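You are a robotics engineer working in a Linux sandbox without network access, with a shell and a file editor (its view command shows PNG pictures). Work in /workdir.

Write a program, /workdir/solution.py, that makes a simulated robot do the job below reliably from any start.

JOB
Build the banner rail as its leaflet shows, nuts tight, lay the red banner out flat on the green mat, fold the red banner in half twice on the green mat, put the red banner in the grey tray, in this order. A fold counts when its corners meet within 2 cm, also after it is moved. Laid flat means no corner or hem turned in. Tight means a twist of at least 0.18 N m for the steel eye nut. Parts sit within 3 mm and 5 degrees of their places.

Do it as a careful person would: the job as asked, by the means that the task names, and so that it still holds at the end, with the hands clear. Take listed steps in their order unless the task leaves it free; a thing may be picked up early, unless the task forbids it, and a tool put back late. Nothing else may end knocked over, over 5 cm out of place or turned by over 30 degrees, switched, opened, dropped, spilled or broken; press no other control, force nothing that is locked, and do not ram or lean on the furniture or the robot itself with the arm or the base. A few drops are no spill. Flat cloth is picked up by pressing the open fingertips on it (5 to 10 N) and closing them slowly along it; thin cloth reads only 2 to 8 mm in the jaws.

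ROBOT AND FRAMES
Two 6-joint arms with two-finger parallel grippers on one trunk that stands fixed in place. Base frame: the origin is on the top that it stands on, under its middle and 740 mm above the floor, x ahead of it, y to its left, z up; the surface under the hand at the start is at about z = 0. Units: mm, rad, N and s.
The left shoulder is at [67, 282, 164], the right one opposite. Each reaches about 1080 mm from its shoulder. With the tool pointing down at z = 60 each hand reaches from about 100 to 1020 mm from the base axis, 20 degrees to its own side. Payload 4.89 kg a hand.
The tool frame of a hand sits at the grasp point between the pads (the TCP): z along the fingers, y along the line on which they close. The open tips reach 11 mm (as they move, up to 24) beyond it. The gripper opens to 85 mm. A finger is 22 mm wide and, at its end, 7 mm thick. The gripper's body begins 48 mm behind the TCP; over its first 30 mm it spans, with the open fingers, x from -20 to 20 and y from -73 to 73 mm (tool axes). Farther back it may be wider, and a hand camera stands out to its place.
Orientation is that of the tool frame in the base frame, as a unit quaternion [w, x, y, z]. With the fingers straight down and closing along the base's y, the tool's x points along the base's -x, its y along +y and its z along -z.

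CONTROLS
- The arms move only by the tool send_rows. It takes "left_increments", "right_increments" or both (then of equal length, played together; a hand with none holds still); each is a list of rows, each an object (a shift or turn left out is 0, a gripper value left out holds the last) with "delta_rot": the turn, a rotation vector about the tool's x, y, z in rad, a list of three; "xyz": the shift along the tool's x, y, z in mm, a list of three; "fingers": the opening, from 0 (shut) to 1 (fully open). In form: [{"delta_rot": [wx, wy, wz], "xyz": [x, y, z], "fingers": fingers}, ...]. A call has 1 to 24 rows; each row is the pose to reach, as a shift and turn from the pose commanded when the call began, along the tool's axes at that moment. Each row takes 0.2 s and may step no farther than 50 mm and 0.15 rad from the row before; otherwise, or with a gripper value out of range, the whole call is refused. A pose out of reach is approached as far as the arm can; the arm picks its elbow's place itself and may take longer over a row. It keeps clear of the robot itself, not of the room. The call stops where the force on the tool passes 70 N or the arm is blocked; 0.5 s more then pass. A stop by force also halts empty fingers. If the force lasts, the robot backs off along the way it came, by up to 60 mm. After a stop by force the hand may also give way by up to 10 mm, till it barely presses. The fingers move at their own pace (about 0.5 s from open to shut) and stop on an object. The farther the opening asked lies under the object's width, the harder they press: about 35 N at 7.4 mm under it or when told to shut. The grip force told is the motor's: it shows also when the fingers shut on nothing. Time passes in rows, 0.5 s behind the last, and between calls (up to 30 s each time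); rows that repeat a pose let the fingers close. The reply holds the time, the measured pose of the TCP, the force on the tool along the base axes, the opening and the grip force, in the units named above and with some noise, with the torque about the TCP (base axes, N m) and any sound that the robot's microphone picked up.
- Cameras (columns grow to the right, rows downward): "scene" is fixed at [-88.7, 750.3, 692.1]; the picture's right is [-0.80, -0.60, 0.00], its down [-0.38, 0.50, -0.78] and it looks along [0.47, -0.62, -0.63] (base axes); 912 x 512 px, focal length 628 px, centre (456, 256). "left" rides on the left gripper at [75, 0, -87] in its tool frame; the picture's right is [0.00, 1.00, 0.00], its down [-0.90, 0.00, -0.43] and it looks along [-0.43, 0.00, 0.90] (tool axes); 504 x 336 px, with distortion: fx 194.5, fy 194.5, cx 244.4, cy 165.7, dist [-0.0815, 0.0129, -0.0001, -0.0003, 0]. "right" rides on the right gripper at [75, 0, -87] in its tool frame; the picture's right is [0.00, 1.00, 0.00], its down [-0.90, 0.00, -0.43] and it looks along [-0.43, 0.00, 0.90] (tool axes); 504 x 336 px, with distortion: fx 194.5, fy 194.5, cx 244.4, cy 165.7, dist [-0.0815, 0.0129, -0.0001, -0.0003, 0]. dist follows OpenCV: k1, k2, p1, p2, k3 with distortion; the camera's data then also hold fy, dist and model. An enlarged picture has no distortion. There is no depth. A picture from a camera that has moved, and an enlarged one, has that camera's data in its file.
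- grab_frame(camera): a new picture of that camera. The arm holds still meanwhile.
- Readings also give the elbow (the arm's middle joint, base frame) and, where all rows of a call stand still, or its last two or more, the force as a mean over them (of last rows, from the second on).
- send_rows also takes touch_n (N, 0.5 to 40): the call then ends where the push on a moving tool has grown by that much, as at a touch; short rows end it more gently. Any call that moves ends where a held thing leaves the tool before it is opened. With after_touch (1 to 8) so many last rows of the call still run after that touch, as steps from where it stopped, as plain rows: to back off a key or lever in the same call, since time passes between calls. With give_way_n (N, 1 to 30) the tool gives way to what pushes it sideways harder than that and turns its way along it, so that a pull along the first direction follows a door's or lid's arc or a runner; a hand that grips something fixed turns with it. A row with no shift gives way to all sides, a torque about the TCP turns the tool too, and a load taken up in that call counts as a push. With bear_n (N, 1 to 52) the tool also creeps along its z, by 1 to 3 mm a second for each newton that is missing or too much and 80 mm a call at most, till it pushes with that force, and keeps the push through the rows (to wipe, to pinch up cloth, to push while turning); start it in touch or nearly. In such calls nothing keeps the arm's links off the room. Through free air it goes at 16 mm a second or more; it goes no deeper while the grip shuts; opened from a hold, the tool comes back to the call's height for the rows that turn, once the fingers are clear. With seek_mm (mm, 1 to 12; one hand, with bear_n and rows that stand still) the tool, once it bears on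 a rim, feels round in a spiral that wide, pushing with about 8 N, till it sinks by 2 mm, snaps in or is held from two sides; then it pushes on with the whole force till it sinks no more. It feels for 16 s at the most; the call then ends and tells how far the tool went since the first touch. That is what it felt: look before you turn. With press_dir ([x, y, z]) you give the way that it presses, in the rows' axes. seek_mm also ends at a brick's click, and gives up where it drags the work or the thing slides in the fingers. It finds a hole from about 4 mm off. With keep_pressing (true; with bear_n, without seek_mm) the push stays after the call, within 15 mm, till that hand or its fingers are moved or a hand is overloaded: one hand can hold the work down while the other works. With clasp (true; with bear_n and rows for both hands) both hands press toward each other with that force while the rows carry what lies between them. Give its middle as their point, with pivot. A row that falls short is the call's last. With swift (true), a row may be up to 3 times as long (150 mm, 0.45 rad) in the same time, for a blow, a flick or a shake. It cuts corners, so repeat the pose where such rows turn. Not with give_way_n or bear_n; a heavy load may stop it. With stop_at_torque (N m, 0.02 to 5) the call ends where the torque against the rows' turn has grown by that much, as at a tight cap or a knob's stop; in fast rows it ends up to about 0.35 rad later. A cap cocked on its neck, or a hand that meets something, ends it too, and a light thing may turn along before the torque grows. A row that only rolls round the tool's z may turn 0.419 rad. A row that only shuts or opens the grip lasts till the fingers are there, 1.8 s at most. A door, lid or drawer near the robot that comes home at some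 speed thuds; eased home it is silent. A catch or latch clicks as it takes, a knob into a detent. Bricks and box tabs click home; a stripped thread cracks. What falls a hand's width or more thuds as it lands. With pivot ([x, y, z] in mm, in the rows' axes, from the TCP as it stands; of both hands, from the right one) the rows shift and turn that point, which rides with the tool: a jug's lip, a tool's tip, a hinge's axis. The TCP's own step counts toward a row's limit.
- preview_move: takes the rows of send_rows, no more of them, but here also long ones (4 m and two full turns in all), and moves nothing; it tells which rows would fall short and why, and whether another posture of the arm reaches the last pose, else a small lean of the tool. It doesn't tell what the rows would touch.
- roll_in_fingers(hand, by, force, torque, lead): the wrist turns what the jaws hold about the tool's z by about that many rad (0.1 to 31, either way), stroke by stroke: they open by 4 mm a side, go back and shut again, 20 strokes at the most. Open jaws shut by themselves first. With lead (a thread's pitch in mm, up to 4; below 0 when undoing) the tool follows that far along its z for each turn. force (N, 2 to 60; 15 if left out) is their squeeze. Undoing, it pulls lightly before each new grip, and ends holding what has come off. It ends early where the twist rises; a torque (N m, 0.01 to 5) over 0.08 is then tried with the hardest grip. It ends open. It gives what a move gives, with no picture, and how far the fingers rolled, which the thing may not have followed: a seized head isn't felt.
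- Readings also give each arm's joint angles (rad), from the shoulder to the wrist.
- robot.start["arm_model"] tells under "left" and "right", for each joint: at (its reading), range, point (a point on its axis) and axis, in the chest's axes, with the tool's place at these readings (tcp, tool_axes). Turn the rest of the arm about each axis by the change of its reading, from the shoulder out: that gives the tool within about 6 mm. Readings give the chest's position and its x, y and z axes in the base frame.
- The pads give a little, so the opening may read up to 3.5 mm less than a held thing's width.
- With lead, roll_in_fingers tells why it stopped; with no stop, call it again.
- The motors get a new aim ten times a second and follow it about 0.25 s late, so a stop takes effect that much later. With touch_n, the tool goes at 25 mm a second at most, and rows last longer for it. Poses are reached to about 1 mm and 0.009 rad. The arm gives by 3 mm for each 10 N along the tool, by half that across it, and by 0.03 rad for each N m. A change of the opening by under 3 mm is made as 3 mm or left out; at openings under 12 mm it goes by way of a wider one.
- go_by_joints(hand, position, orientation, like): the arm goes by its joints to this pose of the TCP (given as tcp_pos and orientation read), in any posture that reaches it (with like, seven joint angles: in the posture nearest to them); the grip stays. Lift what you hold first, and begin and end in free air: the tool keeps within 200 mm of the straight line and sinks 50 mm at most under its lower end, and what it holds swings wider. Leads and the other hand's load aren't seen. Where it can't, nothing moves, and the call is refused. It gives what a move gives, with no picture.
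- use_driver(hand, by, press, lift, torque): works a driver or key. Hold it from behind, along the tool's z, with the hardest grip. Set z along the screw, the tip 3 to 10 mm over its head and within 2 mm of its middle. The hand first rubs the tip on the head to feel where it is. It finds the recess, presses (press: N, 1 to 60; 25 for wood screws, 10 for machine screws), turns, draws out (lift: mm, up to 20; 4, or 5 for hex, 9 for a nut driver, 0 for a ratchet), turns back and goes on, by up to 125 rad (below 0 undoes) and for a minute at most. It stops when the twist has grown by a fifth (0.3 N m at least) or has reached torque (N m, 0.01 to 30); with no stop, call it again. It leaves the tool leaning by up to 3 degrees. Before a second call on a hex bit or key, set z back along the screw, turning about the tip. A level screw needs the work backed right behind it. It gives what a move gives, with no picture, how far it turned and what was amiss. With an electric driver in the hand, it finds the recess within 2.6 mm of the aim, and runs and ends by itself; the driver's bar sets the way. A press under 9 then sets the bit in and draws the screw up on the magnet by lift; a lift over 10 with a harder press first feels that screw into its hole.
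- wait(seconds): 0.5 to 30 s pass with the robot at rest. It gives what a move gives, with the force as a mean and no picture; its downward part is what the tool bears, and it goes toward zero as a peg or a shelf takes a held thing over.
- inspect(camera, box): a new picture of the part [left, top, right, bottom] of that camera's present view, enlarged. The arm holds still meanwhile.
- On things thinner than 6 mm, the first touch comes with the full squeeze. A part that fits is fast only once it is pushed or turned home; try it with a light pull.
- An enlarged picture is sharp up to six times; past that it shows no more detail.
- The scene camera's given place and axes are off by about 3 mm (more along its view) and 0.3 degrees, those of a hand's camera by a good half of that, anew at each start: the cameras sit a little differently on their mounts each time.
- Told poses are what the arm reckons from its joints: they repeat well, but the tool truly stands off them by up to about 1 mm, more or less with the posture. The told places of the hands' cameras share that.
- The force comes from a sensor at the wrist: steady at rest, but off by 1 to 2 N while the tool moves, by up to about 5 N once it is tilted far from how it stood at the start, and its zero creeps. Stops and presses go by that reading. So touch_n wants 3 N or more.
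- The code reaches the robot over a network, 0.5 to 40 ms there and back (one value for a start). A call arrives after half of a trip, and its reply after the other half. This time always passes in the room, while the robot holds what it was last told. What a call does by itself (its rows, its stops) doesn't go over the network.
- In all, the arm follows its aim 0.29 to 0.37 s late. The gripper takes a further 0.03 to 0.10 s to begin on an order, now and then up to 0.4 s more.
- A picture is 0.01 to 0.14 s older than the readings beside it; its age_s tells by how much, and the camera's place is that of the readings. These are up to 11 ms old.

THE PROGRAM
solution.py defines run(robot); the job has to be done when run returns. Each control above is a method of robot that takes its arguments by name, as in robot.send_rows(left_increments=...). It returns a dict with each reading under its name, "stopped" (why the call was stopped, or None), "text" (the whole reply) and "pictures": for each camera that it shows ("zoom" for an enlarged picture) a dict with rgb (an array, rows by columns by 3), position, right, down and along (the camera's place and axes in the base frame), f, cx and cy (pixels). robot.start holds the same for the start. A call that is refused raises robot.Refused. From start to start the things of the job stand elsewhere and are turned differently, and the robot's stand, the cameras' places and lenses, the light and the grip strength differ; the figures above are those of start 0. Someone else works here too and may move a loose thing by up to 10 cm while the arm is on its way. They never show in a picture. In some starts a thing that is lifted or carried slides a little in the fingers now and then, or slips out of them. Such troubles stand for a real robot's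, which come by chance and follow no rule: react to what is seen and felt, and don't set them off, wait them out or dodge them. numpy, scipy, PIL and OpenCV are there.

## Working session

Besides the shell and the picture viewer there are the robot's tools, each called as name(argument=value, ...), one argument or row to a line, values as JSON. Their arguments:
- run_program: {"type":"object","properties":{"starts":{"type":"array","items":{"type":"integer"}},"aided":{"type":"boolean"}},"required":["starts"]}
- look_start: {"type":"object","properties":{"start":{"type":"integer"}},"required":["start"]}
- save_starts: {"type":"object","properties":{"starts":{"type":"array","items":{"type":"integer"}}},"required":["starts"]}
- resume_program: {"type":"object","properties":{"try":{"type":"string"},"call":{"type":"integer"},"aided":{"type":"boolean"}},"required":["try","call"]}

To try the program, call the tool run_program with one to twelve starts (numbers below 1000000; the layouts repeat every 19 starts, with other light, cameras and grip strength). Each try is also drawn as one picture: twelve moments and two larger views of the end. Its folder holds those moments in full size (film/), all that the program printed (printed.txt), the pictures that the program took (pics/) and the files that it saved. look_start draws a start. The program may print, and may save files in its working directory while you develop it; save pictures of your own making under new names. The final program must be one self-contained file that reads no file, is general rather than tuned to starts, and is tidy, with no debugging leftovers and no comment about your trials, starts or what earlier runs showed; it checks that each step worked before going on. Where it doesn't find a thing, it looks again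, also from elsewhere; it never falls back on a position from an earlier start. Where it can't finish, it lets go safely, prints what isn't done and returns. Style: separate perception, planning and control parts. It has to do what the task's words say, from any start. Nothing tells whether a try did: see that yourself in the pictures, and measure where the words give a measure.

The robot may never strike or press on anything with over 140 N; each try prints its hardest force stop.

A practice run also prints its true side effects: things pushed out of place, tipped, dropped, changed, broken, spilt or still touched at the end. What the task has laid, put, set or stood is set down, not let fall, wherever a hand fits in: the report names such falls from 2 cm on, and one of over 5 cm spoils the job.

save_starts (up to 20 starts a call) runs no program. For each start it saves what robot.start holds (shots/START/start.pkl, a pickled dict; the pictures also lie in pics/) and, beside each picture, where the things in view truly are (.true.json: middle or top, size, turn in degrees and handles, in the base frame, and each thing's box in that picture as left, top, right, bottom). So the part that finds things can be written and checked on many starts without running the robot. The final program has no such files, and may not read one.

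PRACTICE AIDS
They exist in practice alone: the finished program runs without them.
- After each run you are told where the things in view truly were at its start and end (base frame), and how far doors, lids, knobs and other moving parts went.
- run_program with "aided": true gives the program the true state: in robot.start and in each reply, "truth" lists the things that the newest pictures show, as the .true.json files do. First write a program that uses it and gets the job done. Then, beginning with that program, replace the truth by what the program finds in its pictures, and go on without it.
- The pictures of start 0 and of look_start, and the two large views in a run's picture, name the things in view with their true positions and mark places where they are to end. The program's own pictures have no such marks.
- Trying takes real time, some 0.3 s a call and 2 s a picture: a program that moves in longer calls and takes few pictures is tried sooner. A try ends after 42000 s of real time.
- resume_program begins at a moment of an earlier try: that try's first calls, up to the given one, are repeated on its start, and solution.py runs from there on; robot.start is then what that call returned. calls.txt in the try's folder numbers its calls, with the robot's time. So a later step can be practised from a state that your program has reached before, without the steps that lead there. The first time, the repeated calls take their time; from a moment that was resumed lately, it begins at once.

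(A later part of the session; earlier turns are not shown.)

```bash
cd /workdir; cat src/50_arms.py src/52_eyes.py src/80_run.py
```

```text
# ======================================================================================
# Control: the two arms
# ======================================================================================

class Arms:
    """Moves the hands to poses in the base frame and keeps the newest readings."""

    ROWS = 24
    GIVE = 0.4  # mm for each newton along the tool

    def __init__(self, robot):
        self.robot = robot
        self.state = robot.start
        self.leaflet = None
        self.aim = {hand: (self.position(hand), self.axes(hand)) for hand in HANDS}

    def call(self, control, **arguments):
        try:
            reply = getattr(self.robot, control)(**arguments)
        except self.robot.Refused as refusal:
            raise Mishap(f"the robot refused {control}: {refusal}") from refusal
        if "left_tcp_pos" in reply:
            self.state = reply
        return reply

    def position(self, hand):
        return np.array(self.state[hand + "_tcp_pos"], float)

    def axes(self, hand):
        w, x, y, z = self.state[hand + "_orientation"]
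        return Rotation.from_quat([x, y, z, w]).as_matrix()

    def width(self, hand):
        return float(self.state[hand + "_width"])

    def force(self, hand):
        return np.array(self.state.get(hand + "_mean force", self.state[hand + "_ft_force"]), float)

    def twist(self, hand):
        return float(self.state[hand + "_ft_torque"][2])

    def joints(self, hand):
        return np.array(self.state[hand + "_joint angles"], float)

    def rows(self, hand, poses):
        """The rows for poses (position, axes, opening or None), counted from the commanded pose."""
        p0, r0 = self.aim[hand]
        return [{"xyz": (r0.T @ (p - p0)).tolist(), "delta_rot": rotvec_of(r0.T @ r).tolist(),
                 **({} if opening is None else {"fingers": float(np.clip(opening / 85.0, 0, 1))})}
                for p, r, opening in poses]

    def note_aim(self, hand, asked, stopped, pressing):
        """Keeps track of the commanded pose, which stops and presses move away from the pose asked."""
        (p, r), force = (self.position(hand), self.axes(hand)), self.force(hand)
        if stopped or norm(p - asked[0]) > 2.5 + self.GIVE * norm(force) + 100 * pressing:
            asked = (p, r)
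        if pressing:
            self.aim[hand] = (asked[0] + r[:, 2] * ((p - self.GIVE * force - asked[0]) @ r[:, 2]), asked[1])
        else:
            trust = 0.25 * (norm(force) < 2.5)
            self.aim[hand] = (asked[0] + trust * (p - asked[0]), asked[1] @ turn(trust * rotvec_of(asked[1].T @ r)))

    def play(self, tracks, **options):
        """Runs equally long lists of (position, axes, opening or None), one pose a row."""
        for first in range(0, len(next(iter(tracks.values()))), self.ROWS):
            parts = {hand: poses[first:first + self.ROWS] for hand, poses in tracks.items()}
            reply = self.call("send_rows", **{hand + "_increments": self.rows(hand, poses)
                                              for hand, poses in parts.items()}, **options)
            for hand, poses in parts.items():
                self.note_aim(hand, poses[-1], reply["stopped"], "bear_n" in options)
            if reply["stopped"] or any(norm(self.aim[hand][0] - poses[-1][0]) > 2 for hand, poses in parts.items()):
                break
        return reply

    def follow(self, stages, step=48.0, swing=0.145, **options):
        """Passes through stages, each {hand: (position, axes, opening)}; None keeps a value."""
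        hands = [hand for hand in HANDS if any(hand in stage for stage in stages)]
        now = dict(self.aim)
        tracks = {hand: [] for hand in hands}
        for stage in stages:
            legs = {}
            for hand in hands:
                p0, r0 = now[hand]
                p, r, opening = (tuple(stage.get(hand, ())) + (None,) * 3)[:3]
                now[hand] = (p0 if p is None else np.asarray(p, float), r0 if r is None else r)
                legs[hand] = (p0, r0, now[hand][0] - p0, rotvec_of(r0.T @ now[hand][1]), opening)
            pace = stage.get("step", step)
            count = max([stage.get("rows", 1)] + [
                math.ceil(max(norm(leg[2]) / pace, norm(leg[3]) / swing) - 1e-6) for leg in legs.values()])
            for hand, (p0, r0, shift, rotation, opening) in legs.items():
                tracks[hand] += [(p0 + shift * k / count, r0 @ turn(rotation * k / count), opening)
                                 for k in range(1, count + 1)]
        if max([step] + [stage.get("step", 0) for stage in stages]) > 50 or swing > 0.15:
            options["swift"] = True
        return self.play(tracks, **options)

    def move(self, hand, position=None, axes=None, opening=None, **options):
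        return self.follow([{hand: (position, axes, opening)}], **options)

    def shift(self, hand, offset, opening=None, **options):
        return self.move(hand, self.aim[hand][0] + offset, None, opening, **options)

    def roll(self, hand, angle, pace, **options):
        """Turns a hand about its own axis, by pace a row."""
        (p, r), count = self.aim[hand], max(2, math.ceil(abs(angle) / pace))
        return self.play({hand: [(p, r @ turn(UP * angle * k / count), None) for k in range(1, count + 1)]}, **options)

    def route(self, hand, goal, clearance):
        return plan_route(hand, self.aim[hand], goal, clearance, self.leaflet)

    def travel(self, goals, clearance=140.0, step=90.0, swing=0.3, opening=None):
        """Takes hands to {hand: (position, axes)} in arcs, no lower than clearance on the way."""
        routes = {hand: self.route(hand, goal, clearance) for hand, goal in goals.items()}
        costs = {hand: np.cumsum([0.0] + [
            max(norm(b[0] - a[0]) / step, norm(rotvec_of(a[1].T @ b[1])) / swing, 1e-4)
            for a, b in zip(route, route[1:])]) for hand, route in routes.items()}
        count = math.ceil(max(cost[-1] for cost in costs.values()) + 0.8)
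        shares = np.cumsum([0.6] + [1.0] * (count - 2) + [0.6])[:count]
        tracks = {}
        for hand, route in routes.items():
            marks = np.interp(shares / shares[-1] * costs[hand][-1], costs[hand], np.arange(len(route)))
            tracks[hand] = []
            for mark in marks:
                k = min(int(mark), len(route) - 2)
                (p0, r0), (p1, r1), part = route[k], route[k + 1], mark - k
                tracks[hand].append((p0 + (p1 - p0) * part, r0 @ turn(rotvec_of(r0.T @ r1) * part), opening))
        stopped = self.play(tracks, **({"swift": True} if step > 48 or swing > 0.145 else {}))["stopped"]
        if stopped:
            raise Mishap(f"a move was cut short: {stopped}")
        if 6 < max(norm(self.position(hand) - goal[0]) for hand, goal in goals.items()) < 40:
            self.follow([goals])
        for hand, goal in goals.items():
            self.expect_at(hand, goal[0])

    def expect_at(self, hand, position, tolerance=10.0):
        if norm(self.position(hand) - position) > tolerance:
            raise Mishap(f"the {hand} hand did not get where it was sent")

    def can_follow(self, hand, poses):
        rows = self.rows(hand, [(p, r, None) for p, r in poses])
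        return self.call("preview_move", **{hand + "_increments": rows})["text"].startswith("every row")

# ======================================================================================
# Control: looking round
# ======================================================================================

class Eyes:
    """Takes pictures with the hand cameras."""

    def __init__(self, arms):
        self.arms = arms
        self.mount = {hand: np.zeros(6) for hand in HANDS}
        self.sample = {hand: (self.whole(hand), arms.position(hand), arms.axes(hand)) for hand in HANDS}

    def whole(self, hand):
        return View(self.arms.call("grab_frame", camera=hand)["pictures"][hand], self.mount[hand])

    def pixels_of(self, hand, points):
        """Where points lie in the hand camera's present view."""
        view, position, axes = self.sample[hand]
        return view.project((points - self.arms.position(hand)) @ self.arms.axes(hand) @ axes.T + position)

    def enlarge(self, hand, points):
        pixels = self.pixels_of(hand, np.array(points, float))
        size = np.array(self.sample[hand][0].rgb.shape[1::-1])
        low = np.clip(pixels.min(0), 0, size - 40)
        high = np.clip(pixels.max(0), low + 30, size)
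        picture = self.arms.call("inspect", camera=hand, box=[*low.tolist(), *high.tolist()])["pictures"]["zoom"]
        return View(picture, self.mount[hand])

    def area(self, hand, centre, half, z=0.0):
        return self.enlarge(hand, [at_height(centre + half * vec(i, j), z) for i in (-1, 1) for j in (-1, 1)])

    def spot(self, hand, point, radius):
        return self.enlarge(hand, circle(point, UP, radius, radius / 2)[:, :3])


PART_RADII = {"flat spacer": 9.0, "tipped spacer": 11.0, "lying nut": 20.0, "standing nut": 15.0}


class Scene:
    """What has been seen on the table; posts are the tops of mounted nuts, missed the grasps that failed."""

    def __init__(self):
        self.mat = self.rail = self.strip = self.leaflet = self.tray = self.overview = None
        self.parts, self.posts, self.missed = [], [], []

    def floor_at(self, xy):
        return MAT_TOP if self.mat.outside(xy) < 0 else 0.0

    def covered(self):
        """The ground that the rail in its cradle and the loose strip take up."""
        boxes = [Box(self.rail.xy, self.rail.angle, RAIL_SIZE + (16, 16))] if self.rail else []
        return boxes + ([Box(self.strip.xy, self.strip.angle, STRIP_SIZE)] if self.strip else [])

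    def hand_room(self, position, axes, opening):
        """How far a hand that stands on the table stays from the leaflet, the finished rail and the tray's rim."""
        body, tips = (position + points @ axes.T for points in (HAND_CORNERS, fingertip_corners(opening + 16)))
        gaps = [leaflet_clearance(self.leaflet, position, axes), body[:, 2].min() - MAT_TOP]
        if self.rail:
            cradle = self.covered()[0]
            gaps += [np.maximum(cradle.outside(body), body[:, 2] - 85).min(), cradle.outside(tips).min()]
        if self.tray:
            gaps += [np.maximum(self.tray.outside(body), body[:, 2] - TRAY_RIM).min() - 4,
                     max(self.tray.outside(tips).min(), -self.tray.outside(tips).max() - 4)]
        return min(gaps)

    def ground_room(self, points):
        """How far points on the table lie from what stands round the mat."""
        boxes = self.covered() + [box for box in (self.leaflet, self.tray) if box]
        return np.min([box.outside(points) for box in boxes], 0)

    def rail_is_clear_of(self, part):
        return self.rail is None or self.rail.outside(part.xy) > 0

    def room_at(self, points, wanted):
        """How far the points are from all things but the wanted one."""
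        gaps = [box.outside(points).min() for box in self.covered() if norm(box.xy - wanted.xy) > 10]
        gaps += [np.linalg.norm(points[:, :2] - part.xy, axis=1).min() - PART_RADII[part.kind]
                 for part in self.parts if norm(part.xy - wanted.xy) > 15]
        return min(gaps, default=100.0)

    def forget(self, xy):
        self.parts = [part for part in self.parts if norm(part.xy - xy) > 22]

    def note(self, part):
        self.forget(part.xy)
        self.parts.append(part)

    def free_spot(self, size):
        """A bare box on the mat, as near to the rail as can be; its long side lies across the mat."""
        plan = Plan(self.overview, self.mat.xy, MAT_SIZE / 2, MAT_TOP, 3.0, self.mat.angle)
        taken = plan.xy[morph(plan.colours()[0] > 0.2, cv2.MORPH_OPEN, 1)]
        taken = np.vstack([taken.reshape(-1, 2)] + [part.xy for part in self.parts])
        spots = []
        for along in np.arange(-220, 221, 20):
            for side in (0, 40, -40, 80, -80) if size[0] < 150 else (0,):
                box = Box(self.mat.point(along, side), self.mat.angle - math.pi / 2, size)
                room = min([30.0, *box.outside(taken)])
                reach = min(reach_margin(hand, at_height(box.xy, 30), TOOL_DOWN) for hand in HANDS)
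                spots.append((norm(box.xy - self.rail.xy) - 20 * room - 5 * min(reach, 40), box))
        return min(spots, key=lambda spot: spot[0])[1]


# ======================================================================================
# The job
# ======================================================================================

def let_go_safely(bench, banner):
    """Sets down whatever is held and lifts the hands clear."""
    try:
        if bench.held:
            bench.recover()
        elif bench.scene.mat:
            banner.fingers.recover()
    except (Mishap, Failed) as trouble:
        print("the hands are not clear:", trouble)


def run(robot):
    arms, scene = Arms(robot), Scene()
    eyes = Eyes(arms)
    bench, banner = Bench(arms, eyes, scene), BannerJob(arms, eyes, scene)
    undone = "the rail, and laying out, folding and putting away the banner"
    try:
        bench.overview()
        RailBuilder(arms, eyes, scene, bench).build()
        undone = "the banner is not folded in the tray"
        banner.do()
    except (Mishap, Failed) as trouble:
        let_go_safely(bench, banner)
        print(f"not done: {undone} ({trouble})")
    else:
        print("done: the rail is built and the banner lies folded in the tray")
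```

```bash
cd /workdir; cat src/70_cloth.py
```

```text
# ======================================================================================
# Control: handling cloth
# ======================================================================================

SURVEY_HALF = vec(200, 340)
LOOKOUTS = ((400, -480), (250, -100), (480, 100))


class Fingers:
    """Looks at the banner, pinches it up, carries it, lets it go and slides it."""

    def __init__(self, arms, eyes, scene):
        self.arms, self.eyes, self.scene = arms, eyes, scene

    def standby(self, hand):
        return at_height(on_mat(self.scene.mat, 30, SIDE[hand] * 440), 280), tool(ahead_of(self.scene.mat))

    def look_over(self, xy, height=370.0):
        """Takes the right hand high above a place, and the left one out of its way."""
        arms, mat = self.arms, self.scene.mat
        away = xy - ARM_BASE["right"]
        xy = ARM_BASE["right"] + unit(away) * np.clip(norm(away), 290, 750)
        if arms.position("left")[1] < xy[1] + 120 or norm(arms.position("left") - arms.position("right")) < 300:
            aside = aloft("right", at_height(on_mat(mat, -60, -190), 230), ahead_of(mat))
            arms.travel({"left": self.standby("left"), "right": aside}, 140, opening=44)
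        arms.travel({"left": self.standby("left"), "right": (at_height(xy, height), tool(ahead_of(mat)))}, 140, opening=44)

    def survey(self):
        """The banner as the right hand sees it from above."""
        mat = self.scene.mat
        self.look_over(on_mat(mat, -20, 0))
        cloth = find_cloth(self.eyes.area("right", mat.xy, SURVEY_HALF), mat, mat.xy, SURVEY_HALF)
        if cloth and not cloth.cut_off:
            return cloth
        for lookout in (None,) + LOOKOUTS:
            if lookout:
                self.look_over(vec(*lookout))
            cloth = find_cloth(self.eyes.whole("right"), mat, mat.xy, vec(400, 700), 2.5)
            if cloth:
                self.look_over(vec(cloth.centre[0] + 30, min(cloth.centre[1], mat.xy[1] + 120)))
                return find_cloth(self.eyes.area("right", cloth.centre, 290), mat, cloth.centre, 290) or cloth
        raise Failed("the banner is not to be seen")

    def find_raised_corner(self, sheet):
        """The index of a corner that stands up, or None. Seen from outside, such a corner seems cut short."""
        self.arms.travel({hand: self.standby(hand) for hand in HANDS}, 140, opening=44)
        gaps = []
        for index, corner in enumerate(sheet.corners):
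            near = find_cloth(self.eyes.area(HANDS[index // 2], corner, 110), self.scene.mat, corner, 110)
            gaps.append(near.tip_near(corner).gap if near else 0.0)
        return int(np.argmax(gaps)) if max(gaps) > RAISED_GAP else None

    def tips(self, hand):
        position, axes = self.arms.aim[hand]
        return position + TIP_REACH * axes[:, 2]

    def holds(self, hand):
        return self.arms.width(hand) > 0.4

    def carry(self, stages, **options):
        """Follows stages with cloth in the hands that they name."""
        self.arms.follow(stages, **options)
        for hand in HANDS:
            goals = [stage[hand][0] for stage in stages if hand in stage]
            if goals and not self.holds(hand):
                raise Mishap(f"the banner slipped out of the {hand} hand")
            if goals:
                self.arms.expect_at(hand, goals[-1], 15.0)

    def rise(self, hands, height, step=30):
        self.arms.follow([{hand: (self.arms.position(hand) + height * UP,) for hand in hands}], step=step)

    def come_over(self, touches, cloth, thickness):
        """Brings the hands over their spots and sees that the cloth, if one is given, lies where it lay."""
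        over = {touch.hand: hovering(touch, 76)[:2] for touch in touches}
        idle = other(touches[0].hand)
        if idle not in over and not 0.4 < self.arms.width(idle) < 16:
            over[idle] = self.standby(idle)
        self.arms.travel(over, 130, opening=max(touches[0].opening, 20))
        if cloth:
            self.expect_unmoved(touches[-1], cloth, 1.5 * thickness)

    def come_down(self, touches, cloth, thickness):
        self.come_over(touches, cloth, thickness)
        self.arms.follow([{touch.hand: hovering(touch, thickness) for touch in touches}], step=30)

    def expect_unmoved(self, touch, cloth, slack):
        """Compares what a hand sees round its spot with the cloth as it was seen before."""
        near = find_cloth(self.eyes.area(touch.hand, touch.spot, 100), self.scene.mat, touch.spot, 100, 2.0)
        if near:
            depths = cloth.depth(near.plan.xy[near.plan.seen])
            if np.mean(np.where(near.mask[near.plan.seen], depths < -slack, depths > slack)) < 0.06:
                return
        raise Mishap("the banner is no longer where it was seen")

    def press(self, strokes, force, gap):
        """Presses on the cloth, gap below the fingertips, and runs {hand: [(level shift, opening)]} on it."""
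        tracks = {}
        for hand, stroke in strokes.items():
            position, axes = self.arms.aim[hand]
            tracks[hand] = [(position, axes, None)] * (3 + math.ceil(gap / 3)) + [
                (position + at_height(shift, 0), axes, opening) for shift, opening in stroke]
        self.arms.play(tracks, bear_n=force)

    def pinch(self, pinches, cloth, thickness):
        """Pinches the cloth up a little; puts it back and says so if a hand has nothing."""
        self.come_down(pinches, cloth, thickness)
        count = max(3, round(pinches[0].opening / 15))
        strokes = {pinch.hand: [(pinch.inward * share * pinch.drift * pinch.opening / 2, pinch.opening * (1 - share))
                                for share in [*np.arange(1, count + 1) / count, 1]] for pinch in pinches}
        self.press(strokes, 7.0, thickness)
        self.rise(strokes, 25, 13)
        caught = all(map(self.holds, strokes))
        if not caught:
            self.rise(strokes, -20, 20)
            self.unpinch(pinches)
        return caught

    def unpinch(self, pinches, extra=0.0):
        """Sets the fingertips down and spreads the ridge between them, the outer one going further by extra."""
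        self.press({pinch.hand: [(-pinch.inward * share * (pinch.drift * pinch.opening / 2 + extra), pinch.opening * share)
                                 for share in (1 / 3, 2 / 3, 1, 1)] for pinch in pinches}, 5.0, 6.0)
        self.rise([pinch.hand for pinch in pinches], 60)

    def draw_off(self, stage):
        """Eases the jaws and takes them off the cloth by way of a stage, which lays the held ridge down."""
        halfway = {hand: ((self.arms.aim[hand][0] + position) / 2, axes) for hand, (position, axes) in stage.items()}
        self.arms.follow([{hand: (None, None, 18) for hand in stage}, halfway,
                          {hand: (*pose, 38) for hand, pose in stage.items()}, {},
                          {hand: (position + 50 * UP,) for hand, (position, _) in stage.items()}], step=25)

    def back_off(self, hand):
        """Eases the jaws and backs them straight off the cloth, which leaves the held ridge standing."""
        tips, axes = self.tips(hand), self.arms.aim[hand][1]
        self.arms.follow([{hand: (*in_reach(hand, tips + rise * UP - back * axes[:, 2], axes), opening), "rows": 2}
                          for rise, back, opening in ((3, 0, 16), (3, 45, 16), (45, 45, 38))])

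    def slide(self, slides, cloth=None):
        """Presses on the banner and moves it over the mat."""
        self.come_down(slides, cloth, 6.0)
        count = int(np.clip(math.ceil(max(norm(slide.shift) for slide in slides) / 12), 2, 18))
        self.press({slide.hand: [(slide.shift * k / count, None) for k in range(1, count + 1)] for slide in slides}, 8.0, 6.0)
        self.rise([slide.hand for slide in slides], 40)

    def wipe(self, wipes, cloth):
        """Runs the shut fingertips just clear of the cloth, which tips over what stands up, and presses at the end."""
        self.come_over(wipes, cloth, 6.0)
        self.arms.follow([{wipe.hand: hovering(wipe._replace(spot=wipe.spot + share * wipe.shift), gap) for wipe in wipes}
                          for share, gap in ((0, 5), (0.24, 4.5), (0.44, 8), (0.76, 7), (1, 4))], step=25)
        self.press({wipe.hand: [] for wipe in wipes}, 8.0, 4.0)
        self.arms.follow([{wipe.hand: (self.arms.position(wipe.hand) + height * UP, None, opening) for wipe in wipes}
                          for height, opening in ((20, 0), (50, 30))])

    def recover(self):
        """After a mishap: lays what is still held on the mat, and draws the hands up and out."""
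        arms, mat = self.arms, self.scene.mat
        holding = [hand for hand in HANDS if 0.4 < arms.width(hand) < 16]
        if holding:
            spread = 130 if len(holding) > 1 else 190
            yaws = {hand: split_yaw(arms.aim[hand][1])[0] for hand in holding}
            lift = {hand: aloft(hand, at_height(self.tips(hand), max(self.tips(hand)[2], 110)), yaws[hand]) for hand in holding}
            over, down = ({hand: aloft(hand, at_height(on_mat(mat, 30, SIDE[hand] * spread), height), yaws[hand])
                           for hand in holding} for height in (110, 22))
            arms.follow([lift, over, down], step=40)
        arms.follow([{hand: (None, None, 44) for hand in HANDS}])
        for hand in HANDS:
            tips = self.tips(hand)
            away = tips[:2] - ARM_BASE[hand]
            clear = at_height(ARM_BASE[hand] + unit(away) * max(norm(away), 270), max(tips[2], 110))
            arms.move(hand, *in_reach(hand, clear, arms.aim[hand][1]))


class Spreader:
    """Opens the banner.

    Hung from one corner it trails the opposite one. Laid by these two it shows a third, which has a
    long hem in common with the first; laid by that hem it opens. What is left is slid out.
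    """

    def __init__(self, arms, eyes, scene, fingers):
        self.arms, self.eyes, self.scene, self.fingers = arms, eyes, scene, fingers
        self.misses, self.hem_lays, self.corner_lays, self.held_side = 0, 0, 0, 0.0
        self.pulled_side = self.bunch = None
        self.tried = []  # what was done to the open banner since it was last laid

    def improve(self, sheet):
        """Takes one step toward a flat banner."""
        if not (sheet.is_open() and self.smooth(sheet) or self.by_hem(sheet)):
            self.by_corners(sheet.cloth)

    def lay_down_corner(self, sheet):
        """Lays the flat banner anew by the hem on which a corner stands up; tells whether there was one."""
        index = self.fingers.find_raised_corner(sheet) if self.corner_lays < 3 else None
        if index is not None:
            self.corner_lays, self.held_side = self.corner_lays + 1, 1.0 if index in (1, 2) else -1.0
            if not self.by_hem(sheet):
                self.by_corners(sheet.cloth)
        return index is not None

    def smooth(self, sheet):
        """Wipes the tips down, then pulls out slack and opens corners by turns; tells whether there is hope in it."""
        tried, index = self.tried, int(np.argmax(sheet.gaps))
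        if "wipe" not in tried:
            for count, wipes in enumerate(corner_wipes(sheet, self.scene)):
                self.fingers.wipe(wipes, None if count else sheet.cloth)
            tried.append("wipe")
            return True
        if not sheet.lies_on(self.scene.mat, 8):
            slides = placing_slides(sheet, self.scene) if tried.count("place") < 3 else None
            if slides:
                tried.append("place")
                self.fingers.slide(slides, sheet.cloth)
            return bool(slides)
        wide = sheet.gaps[index] > 2.4 * EAR_GAP
        if sheet.gaps[index] >= EAR_GAP and (tried[-1] == "stretch" or wide and tried[-1] != "scrape"):
            moves = scrape_slides(sheet, index, self.scene) if tried.count("scrape") < 2 else None
            if moves:
                tried.append("scrape")
                self.fingers.slide(moves[0], sheet.cloth)
                self.fingers.slide(moves[1])
                return True
            if wide:
                return False
        self.pulled_side, slides = stretch_slides(sheet, self.scene, self.pulled_side, 17 + 4 * tried.count("stretch"))
        if not slides or tried.count("stretch") >= 4:
            return False
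        tried.append("stretch")
        self.fingers.slide(slides, sheet.cloth)
        return True

    def pinch(self, pinches, cloth, thickness):
        caught = self.fingers.pinch(pinches, cloth, thickness)
        self.misses = 0 if caught else self.misses + 1
        if not caught:
            raise Mishap("the fingers did not get the banner")

    def by_hem(self, sheet):
        """Lays the banner by the ends of a long hem; tells whether it had one worth taking."""
        cloth = sheet.cloth
        if self.misses > 1 or self.hem_lays >= (3 if cloth.area > 0.85 * BANNER_SIZE.prod() else 1):
            return False
        for a, b, side in sorted(long_hems(cloth, self.scene.mat), key=lambda hem: (2 * self.held_side + 1) * hem[2]):
            pinches = [leg_pinch(hand, cloth, tip, [leg_toward(tip, partner.xy, 0.9)], self.scene, 6 * self.misses)
                       for hand, tip, partner in (("left", a, b), ("right", b, a))]
            if all(pinches) and (side != self.held_side or cloth.area > 0.9 * BANNER_SIZE.prod()):
                self.pinch(pinches, cloth, 7)
                self.hem_lays += 1
                self.lay_by_hem(pinches, side)
                return True
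        return False

    def by_corners(self, cloth):
        """Hangs the banner from its likeliest corner, lays it by a diagonal and, if it can, goes on to a hem."""
        first, front = self.take_first_corner(cloth)
        self.hem_lays, self.held_side, self.bunch, self.tried = 0, 0.0, None, []
        self.draw_out(first, cloth.centre)
        second = self.take_opposite_corner()
        if second is None:
            self.bunch = self.fingers.tips("right")[:2]
            return self.let_go_of(first)
        self.lay([second, first], 1, 215, (-150, 120), 440, 0)
        self.fingers.unpinch([second], 20)
        third = self.take_next_corner(first, front)
        if third is None:
            return self.fingers.unpinch([first], 20)
        self.lay_by_hem([third, first], -1)

    def take_first_corner(self, cloth):
        """Returns the right hand's pinch and the face that it holds."""
        options = corner_pinches(cloth, self.scene, self.bunch)[:2]
        if self.misses >= len(options):
            options += filter(lambda option: option[0], [(heap_pinch("right", cloth, self.scene), None)])
        if not options:
            return self.fetch_back(cloth)
        pinch, front = options[self.misses % len(options)]
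        self.pinch([pinch], cloth, 14)
        return pinch, front

    def fetch_back(self, cloth):
        """Has the left hand take a banner that lies beyond the right one's reach; it is then laid on the mat."""
        pinch = heap_pinch("left", cloth, self.scene)
< truncated lines 283-304 >
...(on_mat(mat, -25, 120), 310), tool(ahead_of(mat)))}, 200, opening=44)
        if not self.fingers.holds("right"):
            raise Mishap("the banner slipped out of the right hand")
        return find_cloth(self.eyes.area("left", middle, half), mat, middle, half)

    def take_opposite_corner(self):
        """Pinches the trailing end with the left hand."""
        held = self.fingers.tips("right")
        for attempt in range(3):
            cloth = self.look_from_left(on_mat(self.scene.mat, 0, 110), vec(170, 230))
            tips = [tip for tip in (cloth.tips() if cloth else []) if norm(tip.xy - held[:2]) > 270]
            if not tips:
                return None
            tip = max(tips, key=lambda tip: norm(tip.xy - held[:2]) + 12 * cornerness(tip))
            toward = unit(held[:2] - tip.xy)
            legs = sorted(tip.legs, key=lambda leg: -min(leg.length, 80) - 20 * leg.along @ toward)
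            pinch = leg_pinch("left", cloth, tip, legs, self.scene, 6 * attempt)
            if pinch and self.fingers.pinch([pinch], cloth, 9):
                pinch.pull_along(toward)
                return pinch
        return None

    def take_next_corner(self, first, front):
        """Pinches, with the left hand, a corner on top that has a long hem in common with the right hand's."""
        mat, held = self.scene.mat, self.fingers.tips("right")[:2]
        for attempt in range(2):
            cloth = self.look_from_left(on_mat(mat, -10, 40), vec(190, 260))
            tips = [tip for tip in (cloth.tips() if cloth else []) if 330 < norm(tip.xy - held) < 445
                    and (held - tip.xy) @ direction(ahead_of(mat)) > 100 and leg_toward(tip, held, 0.85)]
            tip = max(tips, key=cornerness, default=None)
            if tip is None or cornerness(tip) < 0 or tip.front != front:
                return None
            pinch = leg_pinch("left", cloth, tip, [leg_toward(tip, held, 0.85)], self.scene, 6 * attempt)
            if pinch and self.fingers.pinch([pinch], cloth, 7):
                first.slant = math.pi / 2 * round(first.slant / (math.pi / 2) + 0.5)
                return pinch
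        return None

    def lay_by_hem(self, pinches, side):
        self.held_side, self.tried = side, []
        self.lay(pinches, side, 250, (-165, 140) if side > 0 else (185, -108), 375, 45)
        self.fingers.unpinch(pinches, 20)

    def abreast(self, pinches, ahead, left, gap, height):
        """A stage with both hands side by side over the mat."""
        spots = {hand: on_mat(self.scene.mat, ahead, left + SIDE[hand] * gap / 2) for hand in HANDS}
        return {pinch.hand: aloft(pinch.hand, at_height(spots[pinch.hand], height), pinch.yaw) for pinch in pinches}

    def tauten(self, stage_for, gap, longest):
        """Widens the gap between the hands until the cloth pulls; returns the gap."""
        arms, way = self.arms, at_height(self.scene.mat.basis[0], 0)
        slack = arms.force("right") - arms.force("left")
        while gap < longest:
            pull = (arms.force("right") - arms.force("left") - slack) @ way / 2
            if pull > 0.9:
                return gap - min(10.0, 2 * pull)
            gap = min(longest, gap + (20 if pull < 0.4 else 10))
            self.fingers.carry([stage_for(gap), {}, {}])
        return gap

    def lay(self, pinches, way, depth, course, longest, left):
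        """Lifts the banner by two pinches until it hangs by depth, and draws it over the mat as it comes down."""
        mat, (start, end) = self.scene.mat, course
        tips = {hand: self.fingers.tips(hand) for hand in HANDS}
        gap = min(longest, norm(tips["left"] - tips["right"]))
        changes = {pinch.hand: pinch.turn_to_partner(mat) for pinch in pinches}
        stages = []
        for share, height in ((0.3, 0.5 * depth), (0.65, 0.9 * depth), (1.0, depth + 45)):
            stages.append({})
            for pinch in pinches:
                goal = on_mat(mat, start, left + SIDE[pinch.hand] * gap / 2)
                xy = goal + (1 - share) * (tips[pinch.hand][:2] - goal)
                yaw = pinch.yaw - (1 - share) * changes[pinch.hand]
                stages[-1][pinch.hand] = aloft(pinch.hand, at_height(xy, height), yaw)
        self.fingers.carry(stages + [{"rows": 3}], step=45)
        gap = self.tauten(lambda gap: self.abreast(pinches, start, left, gap, depth + 45), gap, longest)
        stages = [self.abreast(pinches, start + way * ahead, left, gap - 8 * (height < 50), height)
                  for ahead, height in descent(depth, abs(end - start))]
        last = {"rows": 2}
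        for pinch in pinches:
            spot = on_mat(mat, end, left + SIDE[pinch.hand] * (gap / 2 - 20))
            axes = stance(pinch.hand, [spot, spot - pinch.inward * 42], pinch.yaw, pinch.opening, self.scene)
            axes = aloft(pinch.hand, at_height(spot, 0), pinch.yaw)[1] if axes is None else axes
            last[pinch.hand] = by_tips(at_height(spot, MAT_TOP + 7 + 11 * abs(axes[2, 0])), axes)
        self.fingers.carry(stages + [last], step=42)


class Folder:
    """Hangs the banner by its middle and lays it down halved, then turns its far half over onto the near one."""

    def __init__(self, arms, eyes, scene, fingers):
        self.arms, self.eyes, self.scene, self.fingers = arms, eyes, scene, fingers

    def fold(self, sheet, pinches):
        self.first_fold(sheet, pinches)
        self.second_fold(self.find_flap())

    def held_at(self, pinches, middle, height, tilt):
        """A stage with the held line across the mat and the hands leaning to the left by tilt."""
        mat, line, stage = self.scene.mat, pinches[0].spot - pinches[1].spot, {}
        for pinch in pinches:
            spot = middle + direction(ahead_of(mat)) * SIDE[pinch.hand] * norm(line) / 2
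            axes = leaned(turn(UP * wrap(ahead_of(mat) - heading(line))) @ pinch.axes, mat.angle, tilt)
            stage[pinch.hand] = in_reach(pinch.hand, at_height(spot, height), axes)
        return stage

    def first_fold(self, sheet, pinches):
        """Ends with the fold between the arms, and its far end still in the left hand.

        The weave makes hanging cloth lean to one side of its face, so it is drawn along a little aslant.
        """
        mat, fingers = self.scene.mat, self.fingers
        if not fingers.pinch(pinches, sheet.cloth, 6):
            raise Mishap("the fingers did not get the banner")
        slant, left = (1 if sheet.front else -1), np.clip(mat.local(vec(mat.xy[0], 20))[0], 30, 220)
        start, end = on_mat(mat, -30 * slant, left - 275), on_mat(mat, 20 * slant, left)
        fingers.carry([{pinch.hand: (self.arms.aim[pinch.hand][0] + 100 * UP,) for pinch in pinches},
                       self.held_at(pinches, start, HALF_HANG + 24, 0.3)], step=30)
        stages = [self.held_at(pinches, start + unit(end - start) * ahead, height, tilt)
                  for (ahead, height), tilt in zip(descent(HALF_HANG, norm(end - start)), (0.35, 0.35, 0.35, 0.6))]
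        fingers.carry(stages + [self.held_at(pinches, end, 12, 0.6)], step=30)
        fingers.draw_off({"right": self.held_at(pinches, end + 35 * mat.basis[0], 28, 0.6)["right"]})

    def find_flap(self):
        """Looks at the halved banner and sees that its loose hems lie on one another."""
        mat, held = self.scene.mat, self.fingers.tips("left")
        middle = held[:2] - 128 * direction(ahead_of(mat)) - 100 * mat.basis[0]
        self.arms.travel({"right": aloft("right", at_height(middle - 70 * mat.basis[0], 270), ahead_of(mat))}, 85, opening=85)
        cloth = find_cloth(self.eyes.area("right", middle, vec(185, 160)), mat, middle, vec(185, 160))
        sheet = cloth and Sheet(cloth, mat)
        flap = sheet and Flap(sheet.corners[3], sheet.corners[2], held)
        if not (flap and sheet.has_even_hems() and norm(flap.places["left"] - (HALF_HANG, FOLD_INSET)) < 20):
            raise Mishap("the first fold is not even")
        return flap

    def second_fold(self, flap):
        """Ends with all four corners at the near right, and the first fold at the left."""
        arms, fingers = self.arms, self.fingers
        position, axes = flap.clamping()
        arms.travel({"right": (position - 80 * axes[:, 2], axes)}, 140, opening=85)
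        fingers.carry(flap.raising(), step=30)
        self.clamp(position)
        fingers.carry(flap.standing(), step=25)
        fingers.carry(flap.laying(self.find_near_corner(flap)), step=25)
        position, axes = arms.aim["right"]
        fingers.draw_off({"right": (position + 32 * flap.inward + 25 * UP, axes)})
        fingers.back_off("left")

    def clamp(self, position):
        self.arms.follow([{"right": (position,)}] + [{"right": (None, None, opening)} for opening in (65, 45, 28, 12, 0, 0)], step=25)
        if self.arms.width("right") < 1.7:
            self.fingers.back_off("right")
            raise Mishap("the right hand did not get both layers")

    def find_near_corner(self, flap):
        """Where the corner that stays on the mat has been dragged to."""
        former = flap.near_corner()
        cloth = find_cloth(self.eyes.area("right", former, 85), self.scene.mat, former, 85)
        corner = cloth and cloth.tip_at(np.argmax(cloth.outline @ (flap.inward - flap.along)[:2])).xy
        if corner is None or norm(corner - former) > 40:
            raise Mishap("the banner did not stay on its place")
        return corner


class Stower:
    """Hangs the folded banner by its four corners and lays it down along the tray."""

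    def __init__(self, arms, eyes, scene, fingers):
        self.arms, self.eyes, self.scene, self.fingers = arms, eyes, scene, fingers

    def find_tray(self):
        scene = self.scene
        for guess in [scene.tray or beside(scene.mat)] + [Box(xy, ahead_of(scene.mat), TRAY_SIZE) for xy in LOOKOUTS]:
            self.fingers.look_over(guess.xy + (40, 0), 340)
            scene.tray = find_tray(self.eyes.whole("right"), guess, vec(240, 200))
            if scene.tray:
                return
        raise Failed("the grey tray was not found")

    def approach(self, sheet):
        """Finds the tray, brings both hands over the packet and sees that it has not been moved; returns it."""
        self.find_tray()
        packet = Packet(sheet)
        wide, (position, axes) = packet.arching(85), packet.entering()[0]
        self.arms.travel({"left": hovering(wide, 76)[:2], "right": (position - 130 * axes[:, 2], axes)}, 130, opening=85)
        self.fingers.expect_unmoved(wide, sheet.cloth, 14)
        return packet

    def stow(self, packet):
        arms, fingers, scene = self.arms, self.fingers, self.scene
        self.raise_fold(packet)
        self.clamp(packet)
        arms.travel({"left": fingers.standby("left")}, 140, opening=44)
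        fingers.carry(packet.lifting(), step=30)
        arms.travel(packet.over(scene.tray, -60, 275, 1.4), 275, 40, 0.145)
        scene.tray = find_tray(self.eyes.whole("right"), scene.tray, 120) or scene.tray
        fingers.carry(packet.laying(scene.tray), step=25)
        tips, axes, out = fingers.tips("right"), arms.aim["right"][1], at_height(scene.tray.basis[0], 0)
        arms.follow([{"right": (*by_tips(tips + out * run + UP * rise, axes), opening), "rows": 2}
                     for run, rise, opening in ((0, 0, 16), (14, 14, 20), (28, 45, 20), (28, 90, 38))], step=25)

    def raise_fold(self, packet):
        """Lowers both hands, and humps the packet up with the left one."""
        arms, wide = self.arms, packet.arching(85)
        arms.follow([{"left": hovering(wide, 8.4), "right": (*packet.entering()[0], packet.OPENING)}, {}], step=25)
        self.fingers.press({"left": []}, 7.0, 9.0)
        sunk = arms.aim["left"][0] - hovering(wide, 0)[0]
        openings = (85, 78, 70, 61, 52, 42, 42, 42, 42)
        poses = [hovering(packet.arching(opening), 0) for opening in openings[1:]]
        arms.play({"left": [(position + sunk, axes, opening) for (position, axes, _), opening in zip(poses, openings)]})

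    def clamp(self, packet):
        arms = self.arms
        arms.follow([{"right": pose} for pose in packet.entering()[1:]], step=8)
        arms.follow(packet.clamping())
        position = arms.aim["left"][0]
        arms.follow([{"left": (position + 8 * UP, None, 56)}, {"left": (position + 90 * UP,)}], step=30)
        if arms.width("right") < 3.75:
            position, axes = packet.knife(*packet.CLAMPED, 2)
            arms.follow([{"right": (position, axes, packet.OPENING), "rows": 3}, {"right": (position - 70 * axes[:, 2],)}], step=25)
            raise Mishap("the right hand did not get all four layers")

    def survey(self):
        """The banner in the tray, or None if it is not seen there."""
        tray = self.scene.tray
        self.fingers.look_over(tray.xy + (50, 0), 300)
        view = self.eyes.area("right", tray.xy, 200)
        tray = self.scene.tray = find_tray(view, tray, 60) or tray
        cloth = find_cloth(view, Box(tray.xy, tray.angle, TRAY_SIZE - 24), tray.xy, 200, z=TRAY_FLOOR + 5)
        return cloth if cloth and not cloth.cut_off else None


class BannerJob:
    """Looks at the banner again and again, and does what its state calls for."""

    def __init__(self, arms, eyes, scene):
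        self.scene, self.fingers = scene, Fingers(arms, eyes, scene)
        self.spreader = Spreader(arms, eyes, scene, self.fingers)
        self.folder = Folder(arms, eyes, scene, self.fingers)
        self.stower = Stower(arms, eyes, scene, self.fingers)
        self.folded = False  # both folds went as planned, and no hand has touched the banner since

    def do(self):
        for _ in range(60):
            try:
                if self.step():
                    return
            except Mishap as mishap:
                print("trying again:", mishap)
                self.fingers.recover()
        raise Failed("the banner did not get into the tray" if self.folded else "the banner did not come flat and folded")

    def step(self):
        """Tells whether the banner lies folded in the tray afterwards."""
        mat = self.scene.mat
        sheet = Sheet(self.fingers.survey(), mat)
        if self.folded and sheet.is_quartered() and sheet.lies_on(mat, 15):
            packet = self.stower.approach(sheet)
            self.folded = False
            self.stower.stow(packet)
            return self.is_stowed()
        self.folded = False
        pinches = sheet.is_flat() and sheet.lies_on(mat, 8) and self.spreader.tried and fold_pinches(sheet, self.scene)
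        if not pinches:
            self.spreader.improve(sheet)
        elif not self.spreader.lay_down_corner(sheet):
            self.folder.fold(sheet, pinches)
            self.folded = True
        return False

    def is_stowed(self):
        cloth = self.stower.survey()
        sheet = cloth and Sheet(cloth, self.scene.tray)
        return bool(sheet) and sheet.is_neat_packet() and sheet.lies_on(self.scene.tray, 0)
```

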